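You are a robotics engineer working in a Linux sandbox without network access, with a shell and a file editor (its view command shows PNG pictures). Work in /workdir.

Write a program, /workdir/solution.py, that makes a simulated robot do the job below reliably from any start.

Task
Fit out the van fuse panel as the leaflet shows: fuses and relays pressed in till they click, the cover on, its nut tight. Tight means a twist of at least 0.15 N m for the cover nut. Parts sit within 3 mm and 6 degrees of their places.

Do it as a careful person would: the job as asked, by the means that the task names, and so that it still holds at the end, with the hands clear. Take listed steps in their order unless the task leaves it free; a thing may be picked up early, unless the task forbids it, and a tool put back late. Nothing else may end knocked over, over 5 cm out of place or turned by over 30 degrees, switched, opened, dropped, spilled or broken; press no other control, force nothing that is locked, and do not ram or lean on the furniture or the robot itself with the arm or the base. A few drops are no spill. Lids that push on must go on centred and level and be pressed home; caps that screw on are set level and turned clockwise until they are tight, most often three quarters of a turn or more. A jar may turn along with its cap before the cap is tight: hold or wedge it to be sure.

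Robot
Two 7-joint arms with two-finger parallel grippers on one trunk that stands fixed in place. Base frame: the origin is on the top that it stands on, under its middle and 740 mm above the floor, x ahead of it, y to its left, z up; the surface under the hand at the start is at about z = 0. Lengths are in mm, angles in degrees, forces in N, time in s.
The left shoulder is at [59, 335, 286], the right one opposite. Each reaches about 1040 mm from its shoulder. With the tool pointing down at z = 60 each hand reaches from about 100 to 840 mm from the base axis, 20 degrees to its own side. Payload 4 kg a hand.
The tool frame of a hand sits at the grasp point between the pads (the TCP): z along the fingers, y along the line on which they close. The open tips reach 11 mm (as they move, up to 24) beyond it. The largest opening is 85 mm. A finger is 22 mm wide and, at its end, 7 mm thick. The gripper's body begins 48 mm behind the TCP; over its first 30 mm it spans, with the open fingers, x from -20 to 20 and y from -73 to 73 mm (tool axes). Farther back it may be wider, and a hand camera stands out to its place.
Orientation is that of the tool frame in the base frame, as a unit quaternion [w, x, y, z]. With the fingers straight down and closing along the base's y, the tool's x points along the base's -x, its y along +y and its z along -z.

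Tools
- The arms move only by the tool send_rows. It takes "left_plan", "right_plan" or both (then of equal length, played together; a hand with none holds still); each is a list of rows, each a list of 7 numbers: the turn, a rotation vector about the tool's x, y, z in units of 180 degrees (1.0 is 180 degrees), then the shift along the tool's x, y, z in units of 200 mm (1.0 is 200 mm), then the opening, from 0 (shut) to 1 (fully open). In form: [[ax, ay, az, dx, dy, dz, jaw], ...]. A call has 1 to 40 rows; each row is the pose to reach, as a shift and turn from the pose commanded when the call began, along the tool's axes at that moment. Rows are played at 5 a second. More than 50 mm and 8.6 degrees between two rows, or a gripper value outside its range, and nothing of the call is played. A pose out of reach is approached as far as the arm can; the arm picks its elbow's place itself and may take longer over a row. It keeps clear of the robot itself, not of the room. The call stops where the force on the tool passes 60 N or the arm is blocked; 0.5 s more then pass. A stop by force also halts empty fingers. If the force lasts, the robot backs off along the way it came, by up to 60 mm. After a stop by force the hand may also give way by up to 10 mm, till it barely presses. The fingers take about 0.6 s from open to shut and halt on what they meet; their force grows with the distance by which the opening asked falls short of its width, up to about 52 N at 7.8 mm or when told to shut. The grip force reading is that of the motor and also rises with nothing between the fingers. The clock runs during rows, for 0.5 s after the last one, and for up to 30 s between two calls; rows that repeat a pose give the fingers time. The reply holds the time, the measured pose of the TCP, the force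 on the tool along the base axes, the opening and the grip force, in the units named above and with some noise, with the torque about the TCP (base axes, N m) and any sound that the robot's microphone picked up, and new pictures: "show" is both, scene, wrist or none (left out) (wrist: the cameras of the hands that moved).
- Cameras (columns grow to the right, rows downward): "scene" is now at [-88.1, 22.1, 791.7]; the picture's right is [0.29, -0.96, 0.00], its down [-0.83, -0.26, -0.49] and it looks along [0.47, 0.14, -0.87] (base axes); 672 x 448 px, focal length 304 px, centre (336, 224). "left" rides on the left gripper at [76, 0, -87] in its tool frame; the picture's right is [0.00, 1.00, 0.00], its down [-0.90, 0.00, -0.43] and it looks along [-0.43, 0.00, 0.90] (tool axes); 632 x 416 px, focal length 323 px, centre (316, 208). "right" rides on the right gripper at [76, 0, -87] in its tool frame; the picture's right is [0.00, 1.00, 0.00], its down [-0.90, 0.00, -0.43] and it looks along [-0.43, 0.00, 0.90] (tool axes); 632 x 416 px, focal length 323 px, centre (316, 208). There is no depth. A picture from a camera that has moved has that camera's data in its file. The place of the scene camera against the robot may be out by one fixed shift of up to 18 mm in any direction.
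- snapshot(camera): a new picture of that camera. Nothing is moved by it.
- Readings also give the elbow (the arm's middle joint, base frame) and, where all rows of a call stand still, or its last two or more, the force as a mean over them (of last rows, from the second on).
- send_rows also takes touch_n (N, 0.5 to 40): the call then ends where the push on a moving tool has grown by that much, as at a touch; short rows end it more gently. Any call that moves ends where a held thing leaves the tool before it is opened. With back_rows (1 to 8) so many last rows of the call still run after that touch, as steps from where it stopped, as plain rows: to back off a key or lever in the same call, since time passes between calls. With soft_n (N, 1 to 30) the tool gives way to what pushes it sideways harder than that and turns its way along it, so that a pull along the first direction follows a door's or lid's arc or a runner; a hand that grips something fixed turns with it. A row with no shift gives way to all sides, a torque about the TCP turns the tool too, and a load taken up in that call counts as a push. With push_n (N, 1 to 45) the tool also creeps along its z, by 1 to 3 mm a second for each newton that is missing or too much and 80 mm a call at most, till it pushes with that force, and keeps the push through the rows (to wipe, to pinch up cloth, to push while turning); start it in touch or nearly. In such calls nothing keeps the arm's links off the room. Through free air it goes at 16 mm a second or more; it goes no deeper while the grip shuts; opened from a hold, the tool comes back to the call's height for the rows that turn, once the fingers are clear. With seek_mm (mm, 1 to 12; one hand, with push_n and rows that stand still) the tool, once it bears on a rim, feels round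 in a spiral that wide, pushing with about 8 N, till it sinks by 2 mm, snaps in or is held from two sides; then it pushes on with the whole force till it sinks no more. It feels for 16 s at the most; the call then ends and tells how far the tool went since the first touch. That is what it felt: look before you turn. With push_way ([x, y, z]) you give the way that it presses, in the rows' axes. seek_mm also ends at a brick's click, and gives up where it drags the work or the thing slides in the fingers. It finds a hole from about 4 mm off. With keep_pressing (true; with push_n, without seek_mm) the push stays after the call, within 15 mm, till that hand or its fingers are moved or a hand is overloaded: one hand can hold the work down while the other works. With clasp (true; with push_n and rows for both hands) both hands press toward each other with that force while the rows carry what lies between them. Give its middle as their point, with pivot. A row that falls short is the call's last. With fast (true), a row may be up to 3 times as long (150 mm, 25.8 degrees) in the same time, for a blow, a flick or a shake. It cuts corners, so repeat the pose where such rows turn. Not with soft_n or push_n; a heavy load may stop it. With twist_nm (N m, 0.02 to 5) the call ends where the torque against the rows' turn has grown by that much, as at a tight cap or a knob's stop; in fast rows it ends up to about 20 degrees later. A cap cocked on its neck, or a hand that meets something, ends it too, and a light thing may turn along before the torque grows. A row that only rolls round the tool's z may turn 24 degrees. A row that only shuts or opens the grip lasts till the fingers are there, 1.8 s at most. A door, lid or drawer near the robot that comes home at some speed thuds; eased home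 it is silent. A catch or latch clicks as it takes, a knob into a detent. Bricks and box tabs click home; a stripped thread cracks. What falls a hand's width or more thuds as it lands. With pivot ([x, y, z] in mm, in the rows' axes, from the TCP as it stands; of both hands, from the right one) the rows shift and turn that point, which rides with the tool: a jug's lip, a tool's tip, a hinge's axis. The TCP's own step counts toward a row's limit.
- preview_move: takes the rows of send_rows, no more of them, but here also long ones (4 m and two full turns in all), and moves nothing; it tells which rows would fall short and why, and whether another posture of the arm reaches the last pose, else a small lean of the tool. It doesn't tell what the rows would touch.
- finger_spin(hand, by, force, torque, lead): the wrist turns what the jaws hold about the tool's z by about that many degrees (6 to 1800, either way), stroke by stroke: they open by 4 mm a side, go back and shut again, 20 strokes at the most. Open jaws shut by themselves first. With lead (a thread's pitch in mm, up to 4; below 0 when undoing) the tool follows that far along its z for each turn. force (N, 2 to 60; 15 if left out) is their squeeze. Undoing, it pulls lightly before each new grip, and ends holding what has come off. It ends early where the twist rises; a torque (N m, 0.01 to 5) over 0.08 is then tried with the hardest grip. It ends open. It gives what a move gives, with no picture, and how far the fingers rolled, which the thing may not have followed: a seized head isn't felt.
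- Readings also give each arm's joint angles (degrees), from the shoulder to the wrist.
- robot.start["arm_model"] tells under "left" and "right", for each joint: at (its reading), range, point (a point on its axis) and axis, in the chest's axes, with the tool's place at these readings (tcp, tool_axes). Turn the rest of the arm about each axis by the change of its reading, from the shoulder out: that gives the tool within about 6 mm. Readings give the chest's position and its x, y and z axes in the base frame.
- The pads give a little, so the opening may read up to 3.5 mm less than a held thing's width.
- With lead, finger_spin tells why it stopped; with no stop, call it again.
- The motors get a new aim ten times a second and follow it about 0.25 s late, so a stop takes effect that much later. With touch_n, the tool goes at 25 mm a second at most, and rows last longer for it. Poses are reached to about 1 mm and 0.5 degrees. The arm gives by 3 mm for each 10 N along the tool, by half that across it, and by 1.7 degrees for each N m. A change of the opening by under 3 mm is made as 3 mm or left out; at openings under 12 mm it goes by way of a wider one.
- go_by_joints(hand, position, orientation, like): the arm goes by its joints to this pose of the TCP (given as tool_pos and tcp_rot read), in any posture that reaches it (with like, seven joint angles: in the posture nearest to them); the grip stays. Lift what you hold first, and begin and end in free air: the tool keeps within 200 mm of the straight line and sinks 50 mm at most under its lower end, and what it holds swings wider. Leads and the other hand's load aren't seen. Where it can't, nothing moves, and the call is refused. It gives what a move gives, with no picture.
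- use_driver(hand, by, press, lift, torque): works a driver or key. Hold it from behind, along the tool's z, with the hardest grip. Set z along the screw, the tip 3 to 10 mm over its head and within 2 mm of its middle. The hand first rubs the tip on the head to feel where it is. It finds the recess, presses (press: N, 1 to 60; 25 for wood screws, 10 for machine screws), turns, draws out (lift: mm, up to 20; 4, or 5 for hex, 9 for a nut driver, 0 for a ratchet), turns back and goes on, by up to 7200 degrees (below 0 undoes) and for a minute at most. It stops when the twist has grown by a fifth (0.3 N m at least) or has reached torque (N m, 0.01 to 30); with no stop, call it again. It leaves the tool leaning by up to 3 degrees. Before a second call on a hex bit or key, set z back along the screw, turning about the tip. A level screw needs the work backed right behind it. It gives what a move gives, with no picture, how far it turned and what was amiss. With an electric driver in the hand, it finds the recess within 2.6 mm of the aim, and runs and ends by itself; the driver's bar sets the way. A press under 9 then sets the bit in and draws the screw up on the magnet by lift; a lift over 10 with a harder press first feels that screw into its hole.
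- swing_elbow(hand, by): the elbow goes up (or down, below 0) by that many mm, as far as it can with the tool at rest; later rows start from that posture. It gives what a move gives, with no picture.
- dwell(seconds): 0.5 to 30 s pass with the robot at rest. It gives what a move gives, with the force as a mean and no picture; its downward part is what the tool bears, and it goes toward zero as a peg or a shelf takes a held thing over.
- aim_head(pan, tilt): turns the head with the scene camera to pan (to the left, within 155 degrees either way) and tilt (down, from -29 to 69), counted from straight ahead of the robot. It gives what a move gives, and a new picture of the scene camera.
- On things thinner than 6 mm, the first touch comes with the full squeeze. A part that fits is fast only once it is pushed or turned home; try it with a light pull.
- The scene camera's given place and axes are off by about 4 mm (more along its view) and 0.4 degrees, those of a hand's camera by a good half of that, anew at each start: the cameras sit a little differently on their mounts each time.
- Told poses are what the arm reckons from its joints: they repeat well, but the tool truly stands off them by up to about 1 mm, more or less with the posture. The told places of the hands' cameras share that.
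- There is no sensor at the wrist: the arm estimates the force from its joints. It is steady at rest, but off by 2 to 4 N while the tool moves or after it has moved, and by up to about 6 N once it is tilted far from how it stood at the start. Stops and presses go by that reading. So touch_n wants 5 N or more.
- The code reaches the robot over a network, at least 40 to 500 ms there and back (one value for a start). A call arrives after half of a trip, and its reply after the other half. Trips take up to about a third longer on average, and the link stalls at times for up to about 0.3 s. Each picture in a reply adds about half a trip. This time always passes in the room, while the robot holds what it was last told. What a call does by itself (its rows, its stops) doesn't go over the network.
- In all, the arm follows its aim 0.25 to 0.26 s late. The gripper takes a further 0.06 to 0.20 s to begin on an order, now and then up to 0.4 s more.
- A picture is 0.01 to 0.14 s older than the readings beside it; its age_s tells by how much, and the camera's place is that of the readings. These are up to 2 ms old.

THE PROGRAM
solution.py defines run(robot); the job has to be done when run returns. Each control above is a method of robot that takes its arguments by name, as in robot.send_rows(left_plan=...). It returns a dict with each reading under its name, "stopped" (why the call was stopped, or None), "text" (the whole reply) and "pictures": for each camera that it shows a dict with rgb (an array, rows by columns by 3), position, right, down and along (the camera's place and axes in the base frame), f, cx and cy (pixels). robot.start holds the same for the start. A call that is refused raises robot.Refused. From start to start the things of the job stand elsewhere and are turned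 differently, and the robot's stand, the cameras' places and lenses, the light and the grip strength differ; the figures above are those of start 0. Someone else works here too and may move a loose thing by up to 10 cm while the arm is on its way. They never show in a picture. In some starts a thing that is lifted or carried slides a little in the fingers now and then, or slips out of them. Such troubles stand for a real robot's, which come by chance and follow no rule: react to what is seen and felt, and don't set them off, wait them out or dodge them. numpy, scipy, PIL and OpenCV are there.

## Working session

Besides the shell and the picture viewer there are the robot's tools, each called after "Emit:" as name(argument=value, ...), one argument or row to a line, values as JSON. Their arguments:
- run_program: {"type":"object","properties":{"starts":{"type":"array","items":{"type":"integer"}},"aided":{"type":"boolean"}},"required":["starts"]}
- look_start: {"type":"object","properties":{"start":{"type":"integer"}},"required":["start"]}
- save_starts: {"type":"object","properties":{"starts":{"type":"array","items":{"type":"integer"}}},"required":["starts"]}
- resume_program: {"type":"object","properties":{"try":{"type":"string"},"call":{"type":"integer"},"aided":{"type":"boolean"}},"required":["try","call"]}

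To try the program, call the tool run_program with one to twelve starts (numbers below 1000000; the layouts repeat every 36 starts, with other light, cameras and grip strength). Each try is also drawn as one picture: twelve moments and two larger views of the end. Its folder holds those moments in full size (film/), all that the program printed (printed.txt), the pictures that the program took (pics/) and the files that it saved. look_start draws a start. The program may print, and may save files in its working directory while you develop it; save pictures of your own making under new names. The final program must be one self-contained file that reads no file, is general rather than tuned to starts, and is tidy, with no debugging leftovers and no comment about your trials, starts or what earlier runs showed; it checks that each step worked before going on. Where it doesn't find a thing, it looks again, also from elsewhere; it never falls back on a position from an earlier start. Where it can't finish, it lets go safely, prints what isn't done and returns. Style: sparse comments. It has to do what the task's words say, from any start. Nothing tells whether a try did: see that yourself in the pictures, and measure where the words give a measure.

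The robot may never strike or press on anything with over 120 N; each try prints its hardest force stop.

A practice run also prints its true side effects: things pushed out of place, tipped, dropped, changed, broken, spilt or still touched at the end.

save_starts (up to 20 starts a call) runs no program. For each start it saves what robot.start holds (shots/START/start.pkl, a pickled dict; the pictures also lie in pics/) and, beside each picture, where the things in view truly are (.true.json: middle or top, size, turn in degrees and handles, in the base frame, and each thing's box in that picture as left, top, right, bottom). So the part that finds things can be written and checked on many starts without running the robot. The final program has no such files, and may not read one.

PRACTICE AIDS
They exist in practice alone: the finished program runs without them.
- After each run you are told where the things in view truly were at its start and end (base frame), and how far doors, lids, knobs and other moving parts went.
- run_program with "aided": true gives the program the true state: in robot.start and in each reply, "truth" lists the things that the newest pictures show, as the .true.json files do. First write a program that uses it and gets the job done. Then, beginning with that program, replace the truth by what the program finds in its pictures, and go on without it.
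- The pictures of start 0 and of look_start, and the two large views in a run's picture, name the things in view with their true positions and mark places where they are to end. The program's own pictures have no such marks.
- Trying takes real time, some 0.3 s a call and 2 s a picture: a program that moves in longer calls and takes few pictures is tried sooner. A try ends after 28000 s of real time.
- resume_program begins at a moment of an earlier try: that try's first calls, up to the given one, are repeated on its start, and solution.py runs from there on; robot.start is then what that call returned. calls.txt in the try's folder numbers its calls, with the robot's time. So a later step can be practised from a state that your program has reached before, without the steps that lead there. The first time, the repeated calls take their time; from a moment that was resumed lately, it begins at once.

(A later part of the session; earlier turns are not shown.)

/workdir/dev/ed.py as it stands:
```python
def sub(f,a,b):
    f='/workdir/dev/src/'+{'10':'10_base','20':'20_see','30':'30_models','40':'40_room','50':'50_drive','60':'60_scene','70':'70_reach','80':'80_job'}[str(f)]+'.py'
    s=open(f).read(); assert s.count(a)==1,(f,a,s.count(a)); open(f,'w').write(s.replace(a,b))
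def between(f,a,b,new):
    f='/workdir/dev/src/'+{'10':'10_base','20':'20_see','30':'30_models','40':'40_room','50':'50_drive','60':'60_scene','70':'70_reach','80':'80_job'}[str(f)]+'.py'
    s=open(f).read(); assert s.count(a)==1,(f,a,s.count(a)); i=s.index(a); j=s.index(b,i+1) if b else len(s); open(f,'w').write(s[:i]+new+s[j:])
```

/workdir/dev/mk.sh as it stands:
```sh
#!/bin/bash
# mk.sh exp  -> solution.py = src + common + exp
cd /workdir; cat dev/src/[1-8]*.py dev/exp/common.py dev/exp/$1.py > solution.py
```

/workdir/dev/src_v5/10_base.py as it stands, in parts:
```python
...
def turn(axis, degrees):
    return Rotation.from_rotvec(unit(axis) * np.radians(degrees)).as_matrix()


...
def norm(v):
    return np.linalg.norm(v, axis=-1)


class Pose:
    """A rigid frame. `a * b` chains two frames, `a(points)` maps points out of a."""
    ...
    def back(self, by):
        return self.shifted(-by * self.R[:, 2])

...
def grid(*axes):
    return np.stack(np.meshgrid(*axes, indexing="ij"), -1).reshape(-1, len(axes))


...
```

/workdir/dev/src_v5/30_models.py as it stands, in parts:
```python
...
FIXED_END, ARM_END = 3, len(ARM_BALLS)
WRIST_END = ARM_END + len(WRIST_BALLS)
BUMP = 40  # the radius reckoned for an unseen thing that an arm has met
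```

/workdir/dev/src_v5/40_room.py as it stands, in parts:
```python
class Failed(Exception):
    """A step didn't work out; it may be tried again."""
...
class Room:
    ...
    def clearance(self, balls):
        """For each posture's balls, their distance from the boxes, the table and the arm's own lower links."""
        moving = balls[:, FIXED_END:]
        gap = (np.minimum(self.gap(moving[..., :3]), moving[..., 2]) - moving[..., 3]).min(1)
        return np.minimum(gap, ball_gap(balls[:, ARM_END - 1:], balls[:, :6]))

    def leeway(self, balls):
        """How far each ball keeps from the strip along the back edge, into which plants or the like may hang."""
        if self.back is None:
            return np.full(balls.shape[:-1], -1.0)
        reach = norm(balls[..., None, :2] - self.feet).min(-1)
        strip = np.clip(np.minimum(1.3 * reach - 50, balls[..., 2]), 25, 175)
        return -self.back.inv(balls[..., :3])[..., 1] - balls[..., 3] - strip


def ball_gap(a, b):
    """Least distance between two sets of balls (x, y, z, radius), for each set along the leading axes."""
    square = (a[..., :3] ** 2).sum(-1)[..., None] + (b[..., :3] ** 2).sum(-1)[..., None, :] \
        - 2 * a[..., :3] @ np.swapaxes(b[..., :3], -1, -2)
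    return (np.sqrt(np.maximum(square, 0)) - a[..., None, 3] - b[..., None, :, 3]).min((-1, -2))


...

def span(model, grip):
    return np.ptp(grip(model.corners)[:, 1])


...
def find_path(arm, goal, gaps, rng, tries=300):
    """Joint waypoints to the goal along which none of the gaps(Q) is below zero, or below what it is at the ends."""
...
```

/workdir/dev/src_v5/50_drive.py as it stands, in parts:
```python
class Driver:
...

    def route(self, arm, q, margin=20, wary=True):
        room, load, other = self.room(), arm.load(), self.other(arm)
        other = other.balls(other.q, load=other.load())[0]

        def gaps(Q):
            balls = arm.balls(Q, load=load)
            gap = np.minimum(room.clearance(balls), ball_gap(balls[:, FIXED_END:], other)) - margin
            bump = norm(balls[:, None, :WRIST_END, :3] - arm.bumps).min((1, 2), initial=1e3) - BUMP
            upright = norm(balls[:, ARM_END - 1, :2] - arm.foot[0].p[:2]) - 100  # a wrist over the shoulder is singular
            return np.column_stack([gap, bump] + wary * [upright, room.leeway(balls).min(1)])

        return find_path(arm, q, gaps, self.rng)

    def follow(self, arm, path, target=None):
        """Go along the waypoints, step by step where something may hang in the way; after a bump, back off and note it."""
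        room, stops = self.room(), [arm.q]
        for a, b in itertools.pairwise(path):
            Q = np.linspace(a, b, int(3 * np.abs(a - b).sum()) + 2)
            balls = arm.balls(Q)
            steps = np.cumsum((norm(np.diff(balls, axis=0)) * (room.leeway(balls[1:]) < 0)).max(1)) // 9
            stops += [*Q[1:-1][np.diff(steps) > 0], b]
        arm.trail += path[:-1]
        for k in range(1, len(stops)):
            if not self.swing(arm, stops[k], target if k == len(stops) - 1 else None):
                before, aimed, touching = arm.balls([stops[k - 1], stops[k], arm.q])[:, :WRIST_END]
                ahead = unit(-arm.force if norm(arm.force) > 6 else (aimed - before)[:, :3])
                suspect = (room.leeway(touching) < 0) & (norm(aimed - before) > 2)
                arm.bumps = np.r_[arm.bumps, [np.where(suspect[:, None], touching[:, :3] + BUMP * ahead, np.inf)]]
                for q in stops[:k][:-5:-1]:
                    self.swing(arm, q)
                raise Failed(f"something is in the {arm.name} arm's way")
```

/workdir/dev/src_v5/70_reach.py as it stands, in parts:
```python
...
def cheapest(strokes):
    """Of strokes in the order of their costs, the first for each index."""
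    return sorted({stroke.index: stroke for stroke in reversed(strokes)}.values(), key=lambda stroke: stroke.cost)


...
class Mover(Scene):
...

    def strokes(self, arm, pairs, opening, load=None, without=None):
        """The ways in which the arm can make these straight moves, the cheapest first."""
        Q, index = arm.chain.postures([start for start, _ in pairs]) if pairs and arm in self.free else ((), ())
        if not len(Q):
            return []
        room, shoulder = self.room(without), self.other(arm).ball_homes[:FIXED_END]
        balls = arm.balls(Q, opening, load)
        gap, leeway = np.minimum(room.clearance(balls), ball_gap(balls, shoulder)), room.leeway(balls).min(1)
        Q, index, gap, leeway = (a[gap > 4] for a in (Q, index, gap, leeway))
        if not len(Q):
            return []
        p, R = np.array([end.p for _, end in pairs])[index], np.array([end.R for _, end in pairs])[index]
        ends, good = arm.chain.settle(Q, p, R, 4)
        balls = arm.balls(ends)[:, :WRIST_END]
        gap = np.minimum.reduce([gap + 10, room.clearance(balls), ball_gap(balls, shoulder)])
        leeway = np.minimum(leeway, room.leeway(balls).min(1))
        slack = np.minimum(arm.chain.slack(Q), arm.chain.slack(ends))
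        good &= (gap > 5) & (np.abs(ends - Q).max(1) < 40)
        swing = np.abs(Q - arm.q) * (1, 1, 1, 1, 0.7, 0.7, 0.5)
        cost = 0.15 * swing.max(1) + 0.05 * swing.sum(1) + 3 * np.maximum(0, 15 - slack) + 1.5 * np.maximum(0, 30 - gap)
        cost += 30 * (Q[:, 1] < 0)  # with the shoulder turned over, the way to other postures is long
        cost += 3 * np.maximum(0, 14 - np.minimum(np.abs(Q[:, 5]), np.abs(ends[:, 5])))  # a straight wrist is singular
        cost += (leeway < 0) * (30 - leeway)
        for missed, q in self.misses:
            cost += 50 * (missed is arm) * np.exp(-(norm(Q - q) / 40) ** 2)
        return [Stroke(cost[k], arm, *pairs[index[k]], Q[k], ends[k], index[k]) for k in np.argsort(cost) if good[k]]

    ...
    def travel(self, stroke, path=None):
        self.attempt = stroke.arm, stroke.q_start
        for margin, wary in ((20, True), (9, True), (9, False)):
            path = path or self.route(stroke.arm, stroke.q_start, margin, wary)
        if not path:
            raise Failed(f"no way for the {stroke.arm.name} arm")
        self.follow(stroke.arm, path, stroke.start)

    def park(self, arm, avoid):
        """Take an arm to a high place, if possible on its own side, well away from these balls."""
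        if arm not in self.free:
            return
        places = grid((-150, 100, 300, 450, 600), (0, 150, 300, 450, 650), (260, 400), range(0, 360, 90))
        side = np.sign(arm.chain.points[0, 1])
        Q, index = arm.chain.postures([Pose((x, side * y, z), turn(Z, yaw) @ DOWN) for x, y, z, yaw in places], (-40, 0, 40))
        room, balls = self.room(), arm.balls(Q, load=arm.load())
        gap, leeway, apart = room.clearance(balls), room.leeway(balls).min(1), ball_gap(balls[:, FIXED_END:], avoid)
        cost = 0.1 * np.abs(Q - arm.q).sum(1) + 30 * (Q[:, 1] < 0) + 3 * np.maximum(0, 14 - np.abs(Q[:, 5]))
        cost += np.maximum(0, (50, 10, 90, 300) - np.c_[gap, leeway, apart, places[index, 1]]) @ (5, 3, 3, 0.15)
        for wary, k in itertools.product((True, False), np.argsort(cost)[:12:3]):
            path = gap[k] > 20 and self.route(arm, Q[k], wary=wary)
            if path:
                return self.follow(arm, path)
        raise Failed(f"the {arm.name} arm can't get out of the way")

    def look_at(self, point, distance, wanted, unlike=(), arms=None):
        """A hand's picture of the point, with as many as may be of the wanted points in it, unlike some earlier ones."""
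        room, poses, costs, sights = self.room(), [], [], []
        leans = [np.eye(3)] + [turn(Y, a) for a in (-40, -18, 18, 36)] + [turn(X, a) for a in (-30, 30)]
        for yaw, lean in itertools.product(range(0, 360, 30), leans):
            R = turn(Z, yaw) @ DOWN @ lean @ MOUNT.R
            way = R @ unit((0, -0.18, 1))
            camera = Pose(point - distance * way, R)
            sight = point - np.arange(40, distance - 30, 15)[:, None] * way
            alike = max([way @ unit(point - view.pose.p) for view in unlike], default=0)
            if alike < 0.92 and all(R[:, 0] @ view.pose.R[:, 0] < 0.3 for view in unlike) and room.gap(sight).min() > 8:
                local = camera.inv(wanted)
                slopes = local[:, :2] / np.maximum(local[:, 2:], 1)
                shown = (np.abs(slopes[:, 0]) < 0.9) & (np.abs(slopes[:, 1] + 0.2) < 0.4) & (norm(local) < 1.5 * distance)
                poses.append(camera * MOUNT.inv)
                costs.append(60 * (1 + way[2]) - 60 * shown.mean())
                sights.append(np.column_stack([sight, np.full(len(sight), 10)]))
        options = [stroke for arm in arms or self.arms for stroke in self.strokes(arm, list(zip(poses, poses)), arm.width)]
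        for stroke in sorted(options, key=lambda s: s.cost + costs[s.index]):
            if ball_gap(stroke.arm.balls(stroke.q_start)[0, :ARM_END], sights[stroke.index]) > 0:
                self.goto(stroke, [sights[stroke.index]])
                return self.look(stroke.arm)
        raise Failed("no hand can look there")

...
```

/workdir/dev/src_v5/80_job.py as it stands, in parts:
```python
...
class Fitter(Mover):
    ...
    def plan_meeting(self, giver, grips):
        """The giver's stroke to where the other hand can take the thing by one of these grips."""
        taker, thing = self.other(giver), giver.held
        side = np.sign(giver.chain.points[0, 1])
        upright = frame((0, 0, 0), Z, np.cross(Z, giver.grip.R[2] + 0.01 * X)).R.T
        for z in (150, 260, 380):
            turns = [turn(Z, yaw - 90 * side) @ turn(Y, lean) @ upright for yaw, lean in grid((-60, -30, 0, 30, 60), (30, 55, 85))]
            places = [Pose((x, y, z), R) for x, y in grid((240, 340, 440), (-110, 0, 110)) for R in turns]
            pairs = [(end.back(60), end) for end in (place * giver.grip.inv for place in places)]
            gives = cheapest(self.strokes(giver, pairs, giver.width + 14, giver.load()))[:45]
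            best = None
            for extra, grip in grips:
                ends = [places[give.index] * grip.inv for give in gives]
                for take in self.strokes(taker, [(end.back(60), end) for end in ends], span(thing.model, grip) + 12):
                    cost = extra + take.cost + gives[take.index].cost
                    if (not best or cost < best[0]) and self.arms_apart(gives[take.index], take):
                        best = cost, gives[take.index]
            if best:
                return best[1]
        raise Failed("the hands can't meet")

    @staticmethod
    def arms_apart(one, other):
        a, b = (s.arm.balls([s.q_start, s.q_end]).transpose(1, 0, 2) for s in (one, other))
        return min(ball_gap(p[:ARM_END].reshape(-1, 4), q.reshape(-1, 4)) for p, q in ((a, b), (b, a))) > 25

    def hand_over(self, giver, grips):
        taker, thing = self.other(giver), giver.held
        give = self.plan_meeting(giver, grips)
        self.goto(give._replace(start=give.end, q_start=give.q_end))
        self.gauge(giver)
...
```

```bash
cd /workdir/dev; cat > e.py <<'E'
from ed import *
between(50,'    def route(self','    def follow(','''    def route(self, arm, q, margin=20, dip=None):
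        """Waypoints to a posture; with `dip` they may go that much deeper than their ends into the strip at the back."""
        room, load, other = self.room(), arm.load(), self.other(arm)
        other = other.balls(other.q, load=other.load())[0]
        depth = 0 if dip is None else dip - room.leeway(arm.balls([arm.q, q], load=load)).min(initial=0)

        def gaps(Q):
            balls = arm.balls(Q, load=load)
            gap = np.minimum(room.clearance(balls), ball_gap(balls[:, FIXED_END:], other)) - margin
            bump = norm(balls[:, None, :WRIST_END, :3] - arm.bumps).min((1, 2), initial=1e3) - BUMP
            upright = norm(balls[:, ARM_END - 1, :2] - arm.foot[0].p[:2]) - 100  # a wrist over the shoulder is singular
            return np.column_stack([gap, bump, upright + depth, room.leeway(balls).min(1) + depth * bent(Q)])

        return find_path(arm, q, gaps, self.rng)

''')
sub(40,'''def span(model, grip):''','''def bent(Q):
    """From 0 for a stretched arm, which would hit hard, to 1 for one with a well bent elbow."""
    return np.clip((Q[:, 3] - 25) / 20, 0, 1)


def span(model, grip):''')
sub(70,'''    def strokes(self, arm, pairs, opening, load=None, without=None):
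        """The ways in which the arm can make these straight moves, the cheapest first."""''','''    def strokes(self, arm, pairs, opening, load=None, without=None, dip=80):
        """The ways to make these straight moves, the cheapest first; `dip` is the depth allowed into the strip at the back."""''')
sub(70,'''        good &= (gap > 5) & (np.abs(ends - Q).max(1) < 40)''','''        good &= (gap > 5) & (np.abs(ends - Q).max(1) < 40) & (leeway + dip * bent(ends) >= 0)''')
sub(70,'''        for margin, wary in ((20, True), (9, True), (9, False)):
            path = path or self.route(stroke.arm, stroke.q_start, margin, wary)''','''        for margin, dip in ((20, None), (9, None), (9, 15), (9, 50)):
            path = path or self.route(stroke.arm, stroke.q_start, margin, dip)''')
sub(70,'''        for wary, k in itertools.product((True, False), np.argsort(cost)[:12:3]):
            path = gap[k] > 20 and self.route(arm, Q[k], wary=wary)''','''        for dip, k in itertools.product((None, 15, 50), np.argsort(cost)[:12:3]):
            path = gap[k] > 20 and leeway[k] > -30 and self.route(arm, Q[k], dip=dip)''')
sub(70,'''self.strokes(arm, list(zip(poses, poses)), arm.width)]''','''self.strokes(arm, list(zip(poses, poses)), arm.width, dip=0)]''')
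sub(40,'''            return np.full(balls.shape[:-1], -1.0)''','''            return np.full(balls.shape[:-1], -1.0)''')
between(80,'''        for z in (150, 260, 380):''','''    @staticmethod
    def arms_apart''','''        best = np.inf, None
        for z, enough in ((150, 170), (260, 230), (380, np.inf)):
            turns = [turn(Z, yaw - 90 * side) @ turn(Y, lean) @ upright for yaw, lean in grid((-60, -30, 0, 30, 60), (30, 55, 85))]
            places = [Pose((x, y, z), R) for x, y in grid((240, 340, 440), (-110, 0, 110)) for R in turns]
            pairs = [(end.back(60), end) for end in (place * giver.grip.inv for place in places)]
            gives = cheapest(self.strokes(giver, pairs, giver.width + 14, giver.load(), dip=40))[:45]
            for extra, grip in grips:
                ends = [places[give.index] * grip.inv for give in gives]
                for take in self.strokes(taker, [(end.back(60), end) for end in ends], span(thing.model, grip) + 12, dip=40):
                    cost = extra + take.cost + gives[take.index].cost
                    if cost < best[0] and self.arms_apart(gives[take.index], take):
                        best = cost, gives[take.index]
            if best[0] < enough:
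                return best[1]
        raise Failed("the hands can't meet")

''')
E
python3 e.py; grep -n "self.back\b" src/*.py | head -20
```

```text
src/40_room.py:46:        self.back, self.feet = back, feet
src/40_room.py:71:        if self.back is None:
src/40_room.py:75:        return -self.back.inv(balls[..., :3])[..., 1] - balls[..., 3] - strip
src/50_drive.py:10:        self.things, self.walls, self.back, self.snapped = [], [], None, False
src/50_drive.py:20:        return Room(TRUNK + feet + self.walls + blocks, self.back, [foot[0].p[:2] for foot in feet])
src/60_scene.py:203:        self.back = panel * Pose(corners[:, 1].max() * Y)
src/60_scene.py:207:        self.free = [arm for arm in self.arms if self.back.inv(arm.pose.p)[1] < 50] or self.arms
```

```bash
cd /workdir/dev; ls; wc -l src/*.py; cat mkx.sh; cat ed.py
```

```text
a.txt
c1.py
c10.py
c11.py
c12.py
c13.py
c14.py
c15.py
c16.py
c17.py
c18.py
c19.py
c2.py
c20.py
c21.py
c22.py
c23.py
c24.py
c25.py
c26.py
c27.py
c28.py
c29.py
c3.py
c4.py
c5.py
c6.py
c7.py
c8.py
c9.py
data.py
dl.py
e.py
ed.py
exp
fix3.pkl
fix3b.pkl
g1.py
g2.pkl
g2.py
g3.py
gauges.pkl
m1.py
m2.py
m3.py
m4.py
m5.py
mk.sh
mkx.sh
mock.py
mockA.txt
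mockB.txt
mont.py
p.py
q.sh
rect.py
show.py
src
src_v1
src_v2
src_v3
src_v4
src_v5
t1.py
t2.py
t3.py
t4.py
t5.py
t6.py
t7.py
t8.py
trim.py
x1.py
x2.py
x3.py
x4.py
x5.py
x6.py
xlib.py
   166 src/10_base.py
   347 src/20_see.py
   158 src/30_models.py
   192 src/40_room.py
   143 src/50_drive.py
   337 src/60_scene.py
   221 src/70_reach.py
   468 src/80_job.py
  2032 total
#!/bin/bash
# mkx.sh body... -> debug build with these bodies
cd /workdir/dev/exp; (cat d1_nomain.py; for b in "$@"; do cat ${b}_body.py; done; sed -n '/^_run=run/,$p' d1.py) > x.py; ../mk.sh x; python3 -m py_compile /workdir/solution.py
def sub(f,a,b):
    f='/workdir/dev/src/'+{'10':'10_base','20':'20_see','30':'30_models','40':'40_room','50':'50_drive','60':'60_scene','70':'70_reach','80':'80_job'}[str(f)]+'.py'
    s=open(f).read(); assert s.count(a)==1,(f,a,s.count(a)); open(f,'w').write(s.replace(a,b))
def between(f,a,b,new):
    f='/workdir/dev/src/'+{'10':'10_base','20':'20_see','30':'30_models','40':'40_room','50':'50_drive','60':'60_scene','70':'70_reach','80':'80_job'}[str(f)]+'.py'
    s=open(f).read(); assert s.count(a)==1,(f,a,s.count(a)); i=s.index(a); j=s.index(b,i+1) if b else len(s); open(f,'w').write(s[:i]+new+s[j:])
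```

```bash
cd /workdir/dev; cat src/10_base.py src/20_see.py
```

```text
import collections
import contextlib
import functools
import itertools
import re

import cv2
import numpy as np
from scipy import ndimage
from scipy.spatial.distance import cdist
from scipy.spatial.transform import Rotation

X, Y, Z = np.eye(3)
HANDS = ("left", "right")


def turn(axis, degrees):
    return Rotation.from_rotvec(unit(axis) * np.radians(degrees)).as_matrix()


def unit(v):
    v = np.asarray(v, float)
    return v / np.maximum(np.linalg.norm(v, axis=-1, keepdims=True), 1e-12)


def norm(v):
    return np.linalg.norm(v, axis=-1)


class Pose:
    """A rigid frame. `a * b` chains two frames, `a(points)` maps points out of a."""

    def __init__(self, p=(0, 0, 0), R=np.eye(3)):
        self.p, self.R = np.array(p, float), np.array(R, float)

    def __mul__(self, other):
        return Pose(self(other.p), self.R @ other.R)

    def __call__(self, points):
        return np.asarray(points, float) @ self.R.T + self.p

    @property
    def inv(self):
        return Pose(-self.R.T @ self.p, self.R.T)

    @property
    def rotvec(self):
        return Rotation.from_matrix(self.R).as_rotvec()

    def shifted(self, by):
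        return Pose(self.p + by, self.R)

    def back(self, by):
        return self.shifted(-by * self.R[:, 2])

    def nudged(self, step):
        """Shift by step[:3] and turn by step[3:] about the frame's own origin, in outer axes."""
        return Pose(self.p + step[:3], Rotation.from_rotvec(step[3:]).as_matrix() @ self.R)

    def apart(self, other):
        return norm(self.p - other.p), np.degrees(norm((self.inv * other).rotvec))


def frame(p, z, y):
    z = unit(z)
    x = unit(np.cross(y, z))
    return Pose(p, np.column_stack([x, np.cross(z, x), z]))


def flat(x, y, yaw, z=0.0):
    return Pose((x, y, z), turn(Z, yaw))


def yaw_of(v):
    return np.degrees(np.arctan2(v[1], v[0]))


def grid(*axes):
    return np.stack(np.meshgrid(*axes, indexing="ij"), -1).reshape(-1, len(axes))


class Chain:
    """Kinematics of one arm, for many postures at once."""

    def __init__(self, start, hand):
        model = start["arm_model"][hand]
        chest = Pose(start["chest position"], np.transpose(start["chest axes"]))
        self.limits = np.array(model["range"], float)
        self.points, self.axes = chest(model["point"]), unit(np.array(model["axis"]) @ chest.R.T)
        tool = chest * Pose(model["tcp"], Rotation.from_matrix(np.transpose(model["tool_axes"])).as_matrix())
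        R, t = self.links(-np.array([model["at"]]))
        self.home = Pose(t[0, 6], R[0, 6]) * tool
        self.points = np.einsum("kij,kj->ki", R[0], self.points) + t[0]
        self.axes = np.einsum("kij,kj->ki", R[0], self.axes)

    def links(self, Q):
        K = np.cross(np.eye(3), self.axes[:, None])
        a = np.radians(Q)[..., None, None]
        R = np.eye(3) + np.sin(a) * K + (1 - np.cos(a)) * (K @ K)
        t = self.points - np.einsum("nkij,kj->nki", R, self.points)
        for k in range(1, 7):
            t[:, k] = np.einsum("nij,nj->ni", R[:, k - 1], t[:, k]) + t[:, k - 1]
            R[:, k] = R[:, k - 1] @ R[:, k]
        return R, t

    def tools(self, Q):
        R, t = self.links(Q)
        return R[:, 6] @ self.home.p + t[:, 6], R[:, 6] @ self.home.R

    def tool(self, q):
        p, R = self.tools(np.array([q], float))
        return Pose(p[0], R[0])

    def settle(self, Q, p, rot, steps=5):
        """The nearest postures that put the tool at p, rot, and which of them get there within the limits."""
        Q = np.array(Q, float)
        for step in range(steps + 1):
            R, t = self.links(Q)
            tcp = R[:, 6] @ self.home.p + t[:, 6]
            off = rot @ (R[:, 6] @ self.home.R).transpose(0, 2, 1)
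            error = np.hstack([p - tcp, 200 * Rotation.from_matrix(off).as_rotvec()])
            if step == steps:
                break
            axes = np.einsum("nkij,kj->nki", R, self.axes)
            arms = tcp[:, None] - np.einsum("nkij,kj->nki", R, self.points) - t
            J = np.concatenate([np.cross(axes, arms), 200 * axes], 2)
            move = np.degrees(J @ np.linalg.solve(J.transpose(0, 2, 1) @ J + 20 * np.eye(6), error[..., None]))[..., 0]
            Q += move * np.minimum(1, 25 / np.maximum(np.abs(move).max(1, keepdims=True), 1e-9))
        return Q, (norm(error) < 0.5) & (self.slack(Q) > 0)

    def slack(self, Q):
        return np.minimum(Q - self.limits[:, 0], self.limits[:, 1] - Q).min(-1) - 3

    def postures(self, poses, swivels=np.arange(-88, 89, 22)):
        """Joint angles that reach the poses, and the index of the pose that each one reaches."""
        p, rot = np.array([a.p for a in poses]), np.array([a.R for a in poses])
        shoulder, elbow, wrist = self.points[[1, 3, 5]]
        upper, fore = elbow[2] - shoulder[2], wrist[2] - elbow[2]
        reach = p - (self.home.p[2] - wrist[2]) * rot[:, :, 2] - shoulder
        near = np.flatnonzero((norm(reach) > 235) & (norm(reach) < upper + fore - 8))
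        if not len(near):
            return np.zeros((0, 7)), near
        index, swivel, flip, twist = grid(near, swivels, (1, -1), (1, -1)).T
        way, span = unit(reach[index]), norm(reach[index])[:, None]
        side = unit(np.cross(Z, way))
        swivel = np.radians(swivel)[:, None]
        out = np.cos(swivel) * np.cross(way, side) + np.sin(swivel) * side
        along = (upper ** 2 - fore ** 2 + span ** 2) / (2 * span)
        up = unit(along * way + np.sqrt(upper ** 2 - along ** 2) * out)
        on = unit(span * way - upper * up)
        hinge = unit(np.cross(up, on))
        first = np.stack([np.cross(hinge, up), hinge, up], -1)
        second = np.stack([np.cross(hinge, on), hinge, on], -1)
        last = second.transpose(0, 2, 1) @ rot[index] @ self.home.R.T

        def euler(M, sign):
            return [np.arctan2(sign * M[:, 1, 2], sign * M[:, 0, 2]), sign * np.arccos(np.clip(M[:, 2, 2], -1, 1)),
                    np.arctan2(sign * M[:, 2, 1], -sign * M[:, 2, 0])]

        Q = np.degrees(np.column_stack(euler(first, flip) + [np.arccos((up * on).sum(1))] + euler(last, twist)))
        Q *= np.sign(self.axes.sum(1))
        keep = self.slack(Q) > -4
        if not keep.any():
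            return Q[keep], index[keep]
        Q, good = self.settle(Q[keep], p[index[keep]], rot[index[keep]], 3)
        return Q[good], index[keep][good]


class Box:
    def __init__(self, low, high):
        low, high = np.array(low, float), np.array(high, float)
        self.middle, self.half = (low + high) / 2, np.abs(high - low) / 2

    def corners(self, grow=0.0):
        return self.middle + (self.half + grow) * grid((-1, 1), (-1, 1), (-1, 1))

    def skin(self, step):
        points = grid(*[np.linspace(-1, 1, int(np.ceil(2 * h / step)) + 1) for h in self.half])
        return self.middle + self.half * points[np.abs(points).max(1) == 1]

    def edges(self):
        for k, s, t in itertools.product(range(3), (-1, 1), (-1, 1)):
            a, b, c = np.roll(np.eye(3), -k, 0)
            middle = self.middle + self.half * (s * b + t * c)
            yield middle - self.half * a, middle + self.half * a, s * b, t * c

    def spots(self, paint, step, normals=(X, Y, Z, -X, -Y, -Z)):
        """Patches of the faces: middle, normal, area and paint."""
        for normal in normals:
            counts = np.where(normal, 1, np.maximum(1, np.round(2 * self.half / step))).astype(int)
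            area = np.prod(np.where(normal, 1, 2 * self.half / counts))
            for cell in grid(*[(2 * np.arange(n) + 1) / n - 1 for n in counts]):
                yield self.middle + self.half * (cell + normal), normal, area, paint

    def blocks(self, eye, points, grow=0.0):
        """Whether the box cuts the lines from the eye to the points."""
        enter, leave = 0.0, 1.0
        for k in range(3):
            way = points[..., k] - eye[..., k]
            way = np.where(np.abs(way) < 1e-9, 1e-9, way)
            middle, half = (self.middle[k] - eye[..., k]) / way, (self.half[k] + grow) / np.abs(way)
            enter, leave = np.maximum(enter, middle - half), np.minimum(leave, middle + half)
        return enter < leave


def rectangle(x0, x1, y0, y1, z):
    ring = np.array([(x0, y0, z), (x1, y0, z), (x1, y1, z), (x0, y1, z)], float)
    return [(a, b, Z, Z) for a, b in zip(ring, np.roll(ring, -1, 0))]


def circle(radius, z, sides=24):
    angles = np.linspace(0, 2 * np.pi, sides + 1)
    ring = np.column_stack([radius * np.cos(angles), radius * np.sin(angles), np.full(sides + 1, z)])
    return [(a, b, Z, unit((a + b) * (1, 1, 0))) for a, b in zip(ring, ring[1:])]


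class Outline:
    """Points along a thing's edges, each with the two faces that meet there, and the boxes that hide them."""

    def __init__(self, edges, solids, step):
        self.solids = solids
        rows = []
        for a, b, one, other in edges:
            count = max(1, int(norm(b - a) / step))
            for s in (np.arange(count) + 0.5) / count:
                rows.append((a + s * (b - a), unit(b - a), one, other))
        self.points, self.along, self.one, self.other = np.array(rows, float).transpose(1, 0, 2)

    def visible(self, eye):
        """Which points the eye sees, and which of all lie on the silhouette."""
        sight = unit(eye - self.points)
        one, other = (sight * self.one).sum(1), (sight * self.other).sum(1)
        rim = np.minimum(one, other) < 0.02
        seen = (np.maximum(one, other) > 0.02) & (rim | (np.minimum(one, other) > 0.2))
        for solid in self.solids:
            seen &= ~solid.blocks(eye, self.points + 0.3 * sight, -0.05)
        return seen, rim


class Coat:
    """Patches of a thing's surface with their paints, and the box that may hide them."""

    def __init__(self, spots, core, blur):
        points, normals, areas, paints = zip(*spots)
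        self.points, self.normals, self.areas = np.array(points), np.array(normals), np.array(areas)
        self.paints = {paint: np.flatnonzero(np.array(paints) == paint) for paint in sorted(set(paints))}
        self.own = np.array([not paint.startswith("not ") for paint in paints])
        self.core, self.blur = core, blur


# Colours are taken relative to the table's. Hue range and least saturation of the strong ones:
TABLE_TINT = np.array([0.83, 1, 0.82], np.float32)
HUES = {"red": (-14, 13, 0.33), "orange": (13, 32, 0.48), "yellow": (33, 60, 0.53), "green": (102, 150, 0.33),
        "blue": (198, 240, 0.33), "tan": (20, 48, 0.25)}


def ramp(value, zero, width):
    return np.clip((value - zero) / width, -1, 1)


def band(value, low, high, width):
    return np.minimum(ramp(value, low, width), ramp(value, high, -width))


class Lens:
    """What is learnt of a camera: the corrections to its told pose, and how the table looks in it."""

    def __init__(self):
        self.shift, self.fix, self.table = np.zeros(3), Pose(), 80 * TABLE_TINT


class View:
    """One picture. `screens` are posed boxes, `balls` spheres, that show the robot itself."""

    def __init__(self, picture, lens):
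        self.rgb = np.asarray(picture["rgb"], np.float32)
        axes = np.column_stack([picture["right"], picture["down"], picture["along"]])
        self.told = Pose(picture["position"], Rotation.from_matrix(axes).as_matrix())
        self.lens, self.screens, self.balls = lens, [], np.zeros((0, 4))
        self.f, self.centre = picture["f"], np.array([picture["cx"], picture["cy"]]) - 0.5
        self.size = np.array(self.rgb.shape[1::-1])
        self.tone = cv2.GaussianBlur(np.sqrt(self.rgb + 8), (0, 0), 0.7)
        smooth = cv2.blur(self.rgb, (5, 5)) + 2
        red, blue = np.log(smooth[..., 0] / smooth[..., 1]), np.log(smooth[..., 2] / smooth[..., 1])
        plain = (red > -0.4) & (red < -0.08) & (blue > -0.38) & (blue < -0.04) & (smooth[..., 1] > 35)
        plain = ndimage.minimum_filter(plain, 9)
        if plain.mean() > 0.02:
            lens.table = np.median(self.rgb[plain], 0)
        self.colour = cv2.GaussianBlur(self.rgb, (0, 0), 0.6) / lens.table * TABLE_TINT + 0.02
        self.mask()

    @property
    def pose(self):
        return self.told.shifted(self.lens.shift) * self.lens.fix

    def pixels(self, local):
        return self.centre + self.f * local[..., :2] / np.maximum(local[..., 2:], 1)

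    def project(self, points):
        return self.pixels(self.pose.inv(points))

    def scale(self, points):
        """Pixels per mm."""
        return self.f / norm(points - self.pose.p)

    def inside(self, uv, border=3):
        return ((uv > border) & (uv < self.size - 1 - border)).all(-1)

    def on_plane(self, uv, z):
        uv = (np.asarray(uv, float) - self.centre) / self.f
        way = np.concatenate([uv, np.ones_like(uv[..., :1])], -1) @ self.pose.R.T
        return self.pose.p + way * (z - self.pose.p[2]) / np.minimum(way[..., 2:], -1e-3)

    def mask(self, screens=()):
        """From now on, leave out the pixels that show the robot or these screens."""
        screens = self.screens + list(screens)
        hulls = [pose(box.corners())[:, None] + grow * BALL for pose, boxes, grow in screens for box in boxes]
        hulls += [ball[:3] + ball[3] * BALL for ball in self.balls]
        self.open, self.maps, camera = np.ones(self.rgb.shape[:2], np.uint8), {}, self.pose.inv
        for hull in hulls:
            local = camera(np.maximum(hull.reshape(-1, 3), (-np.inf, -np.inf, 0)))
            if local[:, 2].max() > 20:
                local[:, 2] = np.maximum(local[:, 2], 20)
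                cv2.fillConvexPoly(self.open, cv2.convexHull(np.round(self.pixels(local)).astype(np.int32)), 0)

    def sees(self, points):
        local = self.pose.inv(points)
        uv = self.pixels(local)
        return (local[..., 2] > 30) & self.inside(uv) & (sample(self.open, uv) > 0)

    def clarity(self, model, pose):
        """Pixels per mm on a thing, less for what is hidden of it."""
        return self.scale(pose.p) * self.sees(pose(model.coat.points[model.coat.own])).mean() ** 2

    def paint(self, name, blur=0.0):
        """For each pixel, from -1 to 1, whether it has that paint; 0 where nothing can be told."""
        blur = 0 if blur < 0.6 else round(2 * np.log2(blur)) / 2 + 1
        if (name, blur) not in self.maps:
            self.maps[name, blur] = cv2.GaussianBlur(self.paint(name), (0, 0), 2 ** (blur - 1)) if blur \
                else (self.likeness(name) * self.open).astype(np.float32)
        return self.maps[name, blur]

    def likeness(self, name):
        if name.startswith("not "):
            return -np.maximum(self.likeness(name[4:]), 0)
        hue, saturation, bright = cv2.split(cv2.cvtColor(self.colour, cv2.COLOR_RGB2HSV))
        if name in HUES:
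            low, high, least = HUES[name]
            least *= 0.8 if self.told.p[2] > 600 else 1  # from afar, small things blur into the table
            hued = band((hue + 60) % 360 - 60, low, high, 3)
            return np.minimum.reduce([hued, ramp(saturation, least, 0.07), ramp(bright, 0.25, 0.1)])
        red, blue = np.log(self.colour[..., 0] / self.colour[..., 1]), np.log(self.colour[..., 2] / self.colour[..., 1])
        grey = np.minimum(band(red, -0.09, 0.15, 0.04), band(blue, -0.25, 0.25, 0.06))
        if name == "grey":
            return np.minimum(grey, np.clip(bright - 0.3, 0.15, 1))
        if name == "paper":
            return np.minimum.reduce([band(red, -0.08, 0.2, 0.04), band(blue, -0.45, 0.1, 0.06), np.clip(bright - 0.2, 0, 1)])
        if name == "light":
            return np.minimum(grey, ramp(bright, 0.95, 0.2))
        if name == "dark":
            return np.minimum(ramp(red, -0.1, 0.04), ramp(bright, 0.95, -0.15))
        table = np.minimum.reduce([band(red, -0.32, -0.1, 0.04), band(blue, -0.36, -0.06, 0.04), ramp(bright, 0.4, 0.1)])
        if name == "table":
            return table
        # Clear plastic looks paler and bluer than the table round it.
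        haze = cv2.GaussianBlur(blue + 0.5 * np.log(bright), (0, 0), 1)
        size = tuple(self.size // 8)
        weight = cv2.resize(((table > 0) & (self.open > 0)).astype(np.float32), size, interpolation=cv2.INTER_AREA) > 0.99
        level, small = 0.0, cv2.resize(haze, size, interpolation=cv2.INTER_AREA)
        keep = weight
        for _ in range(3):
            level = cv2.GaussianBlur(small * keep, (0, 0), 7) / (cv2.GaussianBlur(np.float32(keep), (0, 0), 7) + 1e-9)
            keep = weight & (small < level + 0.04)
        hazy = ramp(haze - cv2.resize(level, tuple(self.size)), 0.055, 0.04)
        if name == "bare":
            return np.minimum(table, -hazy)
        return np.minimum.reduce([hazy, band(red, -0.32, -0.02, 0.03), ramp(blue, 0.2, -0.05)])

    def agreement(self, coat, colour, p, R):
        """For each pose, how many pixels speak for the coat there less those against it, and how many it covers."""
        camera = self.pose
        p, R = (p - camera.p) @ camera.R, camera.R.T @ R
        eye = -np.einsum("nji,nj->ni", R, p)[:, None]
        local = coat.points @ R.transpose(0, 2, 1) + p[:, None]
        facing = np.maximum(((eye - coat.points) * coat.normals).sum(2), 0)
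        weight = coat.areas * facing / norm(local) * np.minimum(self.f / norm(local), 3 / coat.blur) ** 2 * (local[..., 2] > 30)
        if coat.core is not None:
            weight *= ~coat.core.blocks(eye, coat.points, -0.2)
        uv = self.pixels(local)
        blur = coat.blur * self.f / np.median(norm(p))
        votes = sum((weight[:, index] * sample(self.paint(colour if paint == "own" else paint, blur), uv[:, index])).sum(1)
                    for paint, index in coat.paints.items())
        return votes, (weight * sample(self.open, uv)) @ coat.own

    def creases(self):
        """How near each pixel is to an edge; eight maps, one below the other, for the ways in which it may run."""
        gx, gy = (cv2.Sobel(self.tone, cv2.CV_32F, k, 1 - k) / 8 for k in (1, 0))
        steepest, maps = np.sqrt((gx ** 2 + gy ** 2).sum(2)), []
        for angle in np.arange(8) * np.pi / 8:
            across = np.array([-np.sin(angle), np.cos(angle)], np.float32)
            slope = norm(gx * across[0] + gy * across[1])
            beside = [cv2.warpAffine(slope, np.c_[np.eye(2), s * across], tuple(self.size)) for s in (-1, 1)]
            crest = (slope >= np.maximum(*beside)) * (slope > 0.85 * steepest) * np.clip((slope - 0.06) / 0.2, 0, 1)
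            crest = crest.astype(np.float32)
            maps.append(np.maximum.reduce([cv2.dilate(crest, np.ones((k, k))) * (1.2 - 0.2 * k) for k in (1, 3, 5)]))
        return np.vstack(maps)

    def trace(self, outline, pose, shifts):
        """For each shift of the pose, the share of the outline near edges; those that the shifts move count most."""
        seen = outline.visible(pose.inv(self.pose.p))[0]
        points = pose(outline.points[seen])
        along = unit(self.project(points + outline.along[seen] @ pose.R.T) - self.project(points))
        way = np.round(np.arctan2(along[:, 1], along[:, 0]) * 8 / np.pi) % 8
        uv = self.project(points + shifts[:, None])
        weight = (uv * along[:, ::-1] * (1, -1)).sum(2).std(0) + 0.1
        shown = self.inside(uv) * sample(self.open, uv)
        weight *= shown.any(0)
        return np.where(shown, sample(self.creases, uv + np.outer(way, (0, self.size[1]))), 0.2) @ weight / max(weight.sum(), 1)

    def match(self, outline, local, reach):
        """Seek the outline's edges in the picture, across themselves; `local` is its pose in the camera's frame."""
        seen, rim = outline.visible(local.inv.p)
        uv = self.pixels(local(outline.points))
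        index = np.flatnonzero(seen & self.inside(uv, reach + 2) & (sample(self.open, uv) > 0))
        uv = uv[index]
        along = unit(self.pixels(local(outline.points[index] + 0.1 * outline.along[index])) - uv)
        across = along[:, ::-1] * (1, -1)
        steps = np.arange(-reach - 1, reach + 1.01, 0.5)
        lines = uv[:, None] + steps[:, None] * across[:, None]
        profile = sum(sample(self.tone, lines + s * along[:, None]) for s in (-1, 0, 1)) / 3
        slope = norm(profile[:, 2:] - profile[:, :-2])
        before, here, after = slope[:, :-2], slope[:, 1:-1], slope[:, 2:]
        merit = np.sqrt(here) * (here >= before) * (here >= after) * np.exp(-0.7 * (steps[2:-2] / reach) ** 2)
        best = np.arange(len(index)), merit.argmax(1)
        a, b, c = before[best], here[best], after[best]
        offset = steps[2:-2][best[1]] + 0.25 * np.clip((c - a) / np.maximum(2 * b - a - c, 1e-6), -1, 1)
        weight = np.clip((b - 0.08) / 0.4, 0, 1) * (merit[best] > 0) * np.where(rim[index], 1, 0.6)
        return index, across, (uv * across).sum(1) + offset, weight


BALL = 1.06 * unit(np.delete(grid(*[(-1, 0, 1)] * 3), 13, 0))


def sample(image, uv):
    spots = np.clip(uv.reshape(-1, 2), -9, 9999).astype(np.float32)
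    count = len(spots)
    spots = np.vstack([spots, np.zeros((512 - count % 512, 2), np.float32)]).reshape(-1, 512, 2)
    values = cv2.remap(image, spots, None, cv2.INTER_LINEAR)
    return values.reshape(-1, *image.shape[2:])[:count].reshape(uv.shape[:-1] + image.shape[2:])


def align(sights, place, spread, reaches=(6, 4, 3, 2, 2)):
    """Move outlines onto the edges in pictures.

    sights: (outline, view) pairs. place(x) gives their poses in the cameras' frames; x starts at zero and is
    expected within `spread`. Returns x and the share of the edge points that were found in place.
    """
    spread = np.asarray(spread, float)
    x, share = np.zeros(len(spread)), 0.0
    for reach in reaches:
        found = [view.match(outline, local, reach) for (outline, view), local in zip(sights, place(x))]
        weight = np.concatenate([m[3] for m in found])
        if len(weight) < 8:
            return x, 0.0

        def misfit(x):
            return np.concatenate([(view.pixels(local(outline.points[m[0]])) * m[1]).sum(1) - m[2]
                                   for (outline, view), local, m in zip(sights, place(x), found)])

        error = misfit(x)
        J = np.column_stack([(misfit(x + d) - error) * 1e3 for d in np.diag(spread) / 1e3])
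        step = np.zeros(len(x))
        for scale in reach * np.array([0.6, 0.4, 0.3, 0.25]):
            w = weight / (1 + ((error + J @ step) / scale) ** 2) ** 2
            step = -np.linalg.solve((J.T * w) @ J + np.eye(len(x)), (J.T * w) @ error + x / spread)
        x = x + step * spread
        share = np.mean(np.minimum(2 * weight, 1) * (np.abs(error + J @ step) < 1))
    return x, share


def freedoms(shifts, turns, mm, degrees):
    """The ways in which a pose may vary, each with its usual size."""
    return np.array([np.r_[mm * np.array(v), 0, 0, 0] for v in shifts]
                    + [np.r_[0, 0, 0, np.radians(degrees) * np.array(v)] for v in turns])


def climb(views, coat, colour, pose, ways, rounds=7):
    """The pose nearby where the coat agrees best with the pictures, its votes, and the area that it covers."""
    rng = np.random.default_rng(0)
    for k in range(rounds):
        steps = rng.normal(size=(14 * len(ways), len(ways))) @ ways * 0.65 ** k
        steps[0] = 0
        p, R = pose.p + steps[:, :3], Rotation.from_rotvec(steps[:, 3:]).as_matrix() @ pose.R
        votes, area = np.sum([view.agreement(coat, colour, p, R) for view in views], 0)
        best = votes.argmax()
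        pose = Pose(p[best], R[best])
    return pose, votes[best], area[best]


def snap(views, outline, pose, ways, reaches=(4, 3, 2, 2), slack=0.0):
    """The pose nearby where the outline lies on the pictures' edges, and the share of it that does.

    Each camera may be off sideways by about `slack` mm.
    """
    cameras, n = [view.pose.inv for view in views], len(ways)

    def place(x):
        moved, shifts = pose.nudged(x[:n] @ ways), x[n:].reshape(-1, 2) if slack else np.zeros((len(views), 2))
        return [camera.shifted((*slack * shift, 0)) * moved for camera, shift in zip(cameras, shifts)]

    x, share = align([(outline, view) for view in views], place, np.ones(n + 2 * len(views) * bool(slack)), reaches)
    return pose.nudged(x[:n] @ ways), share
```

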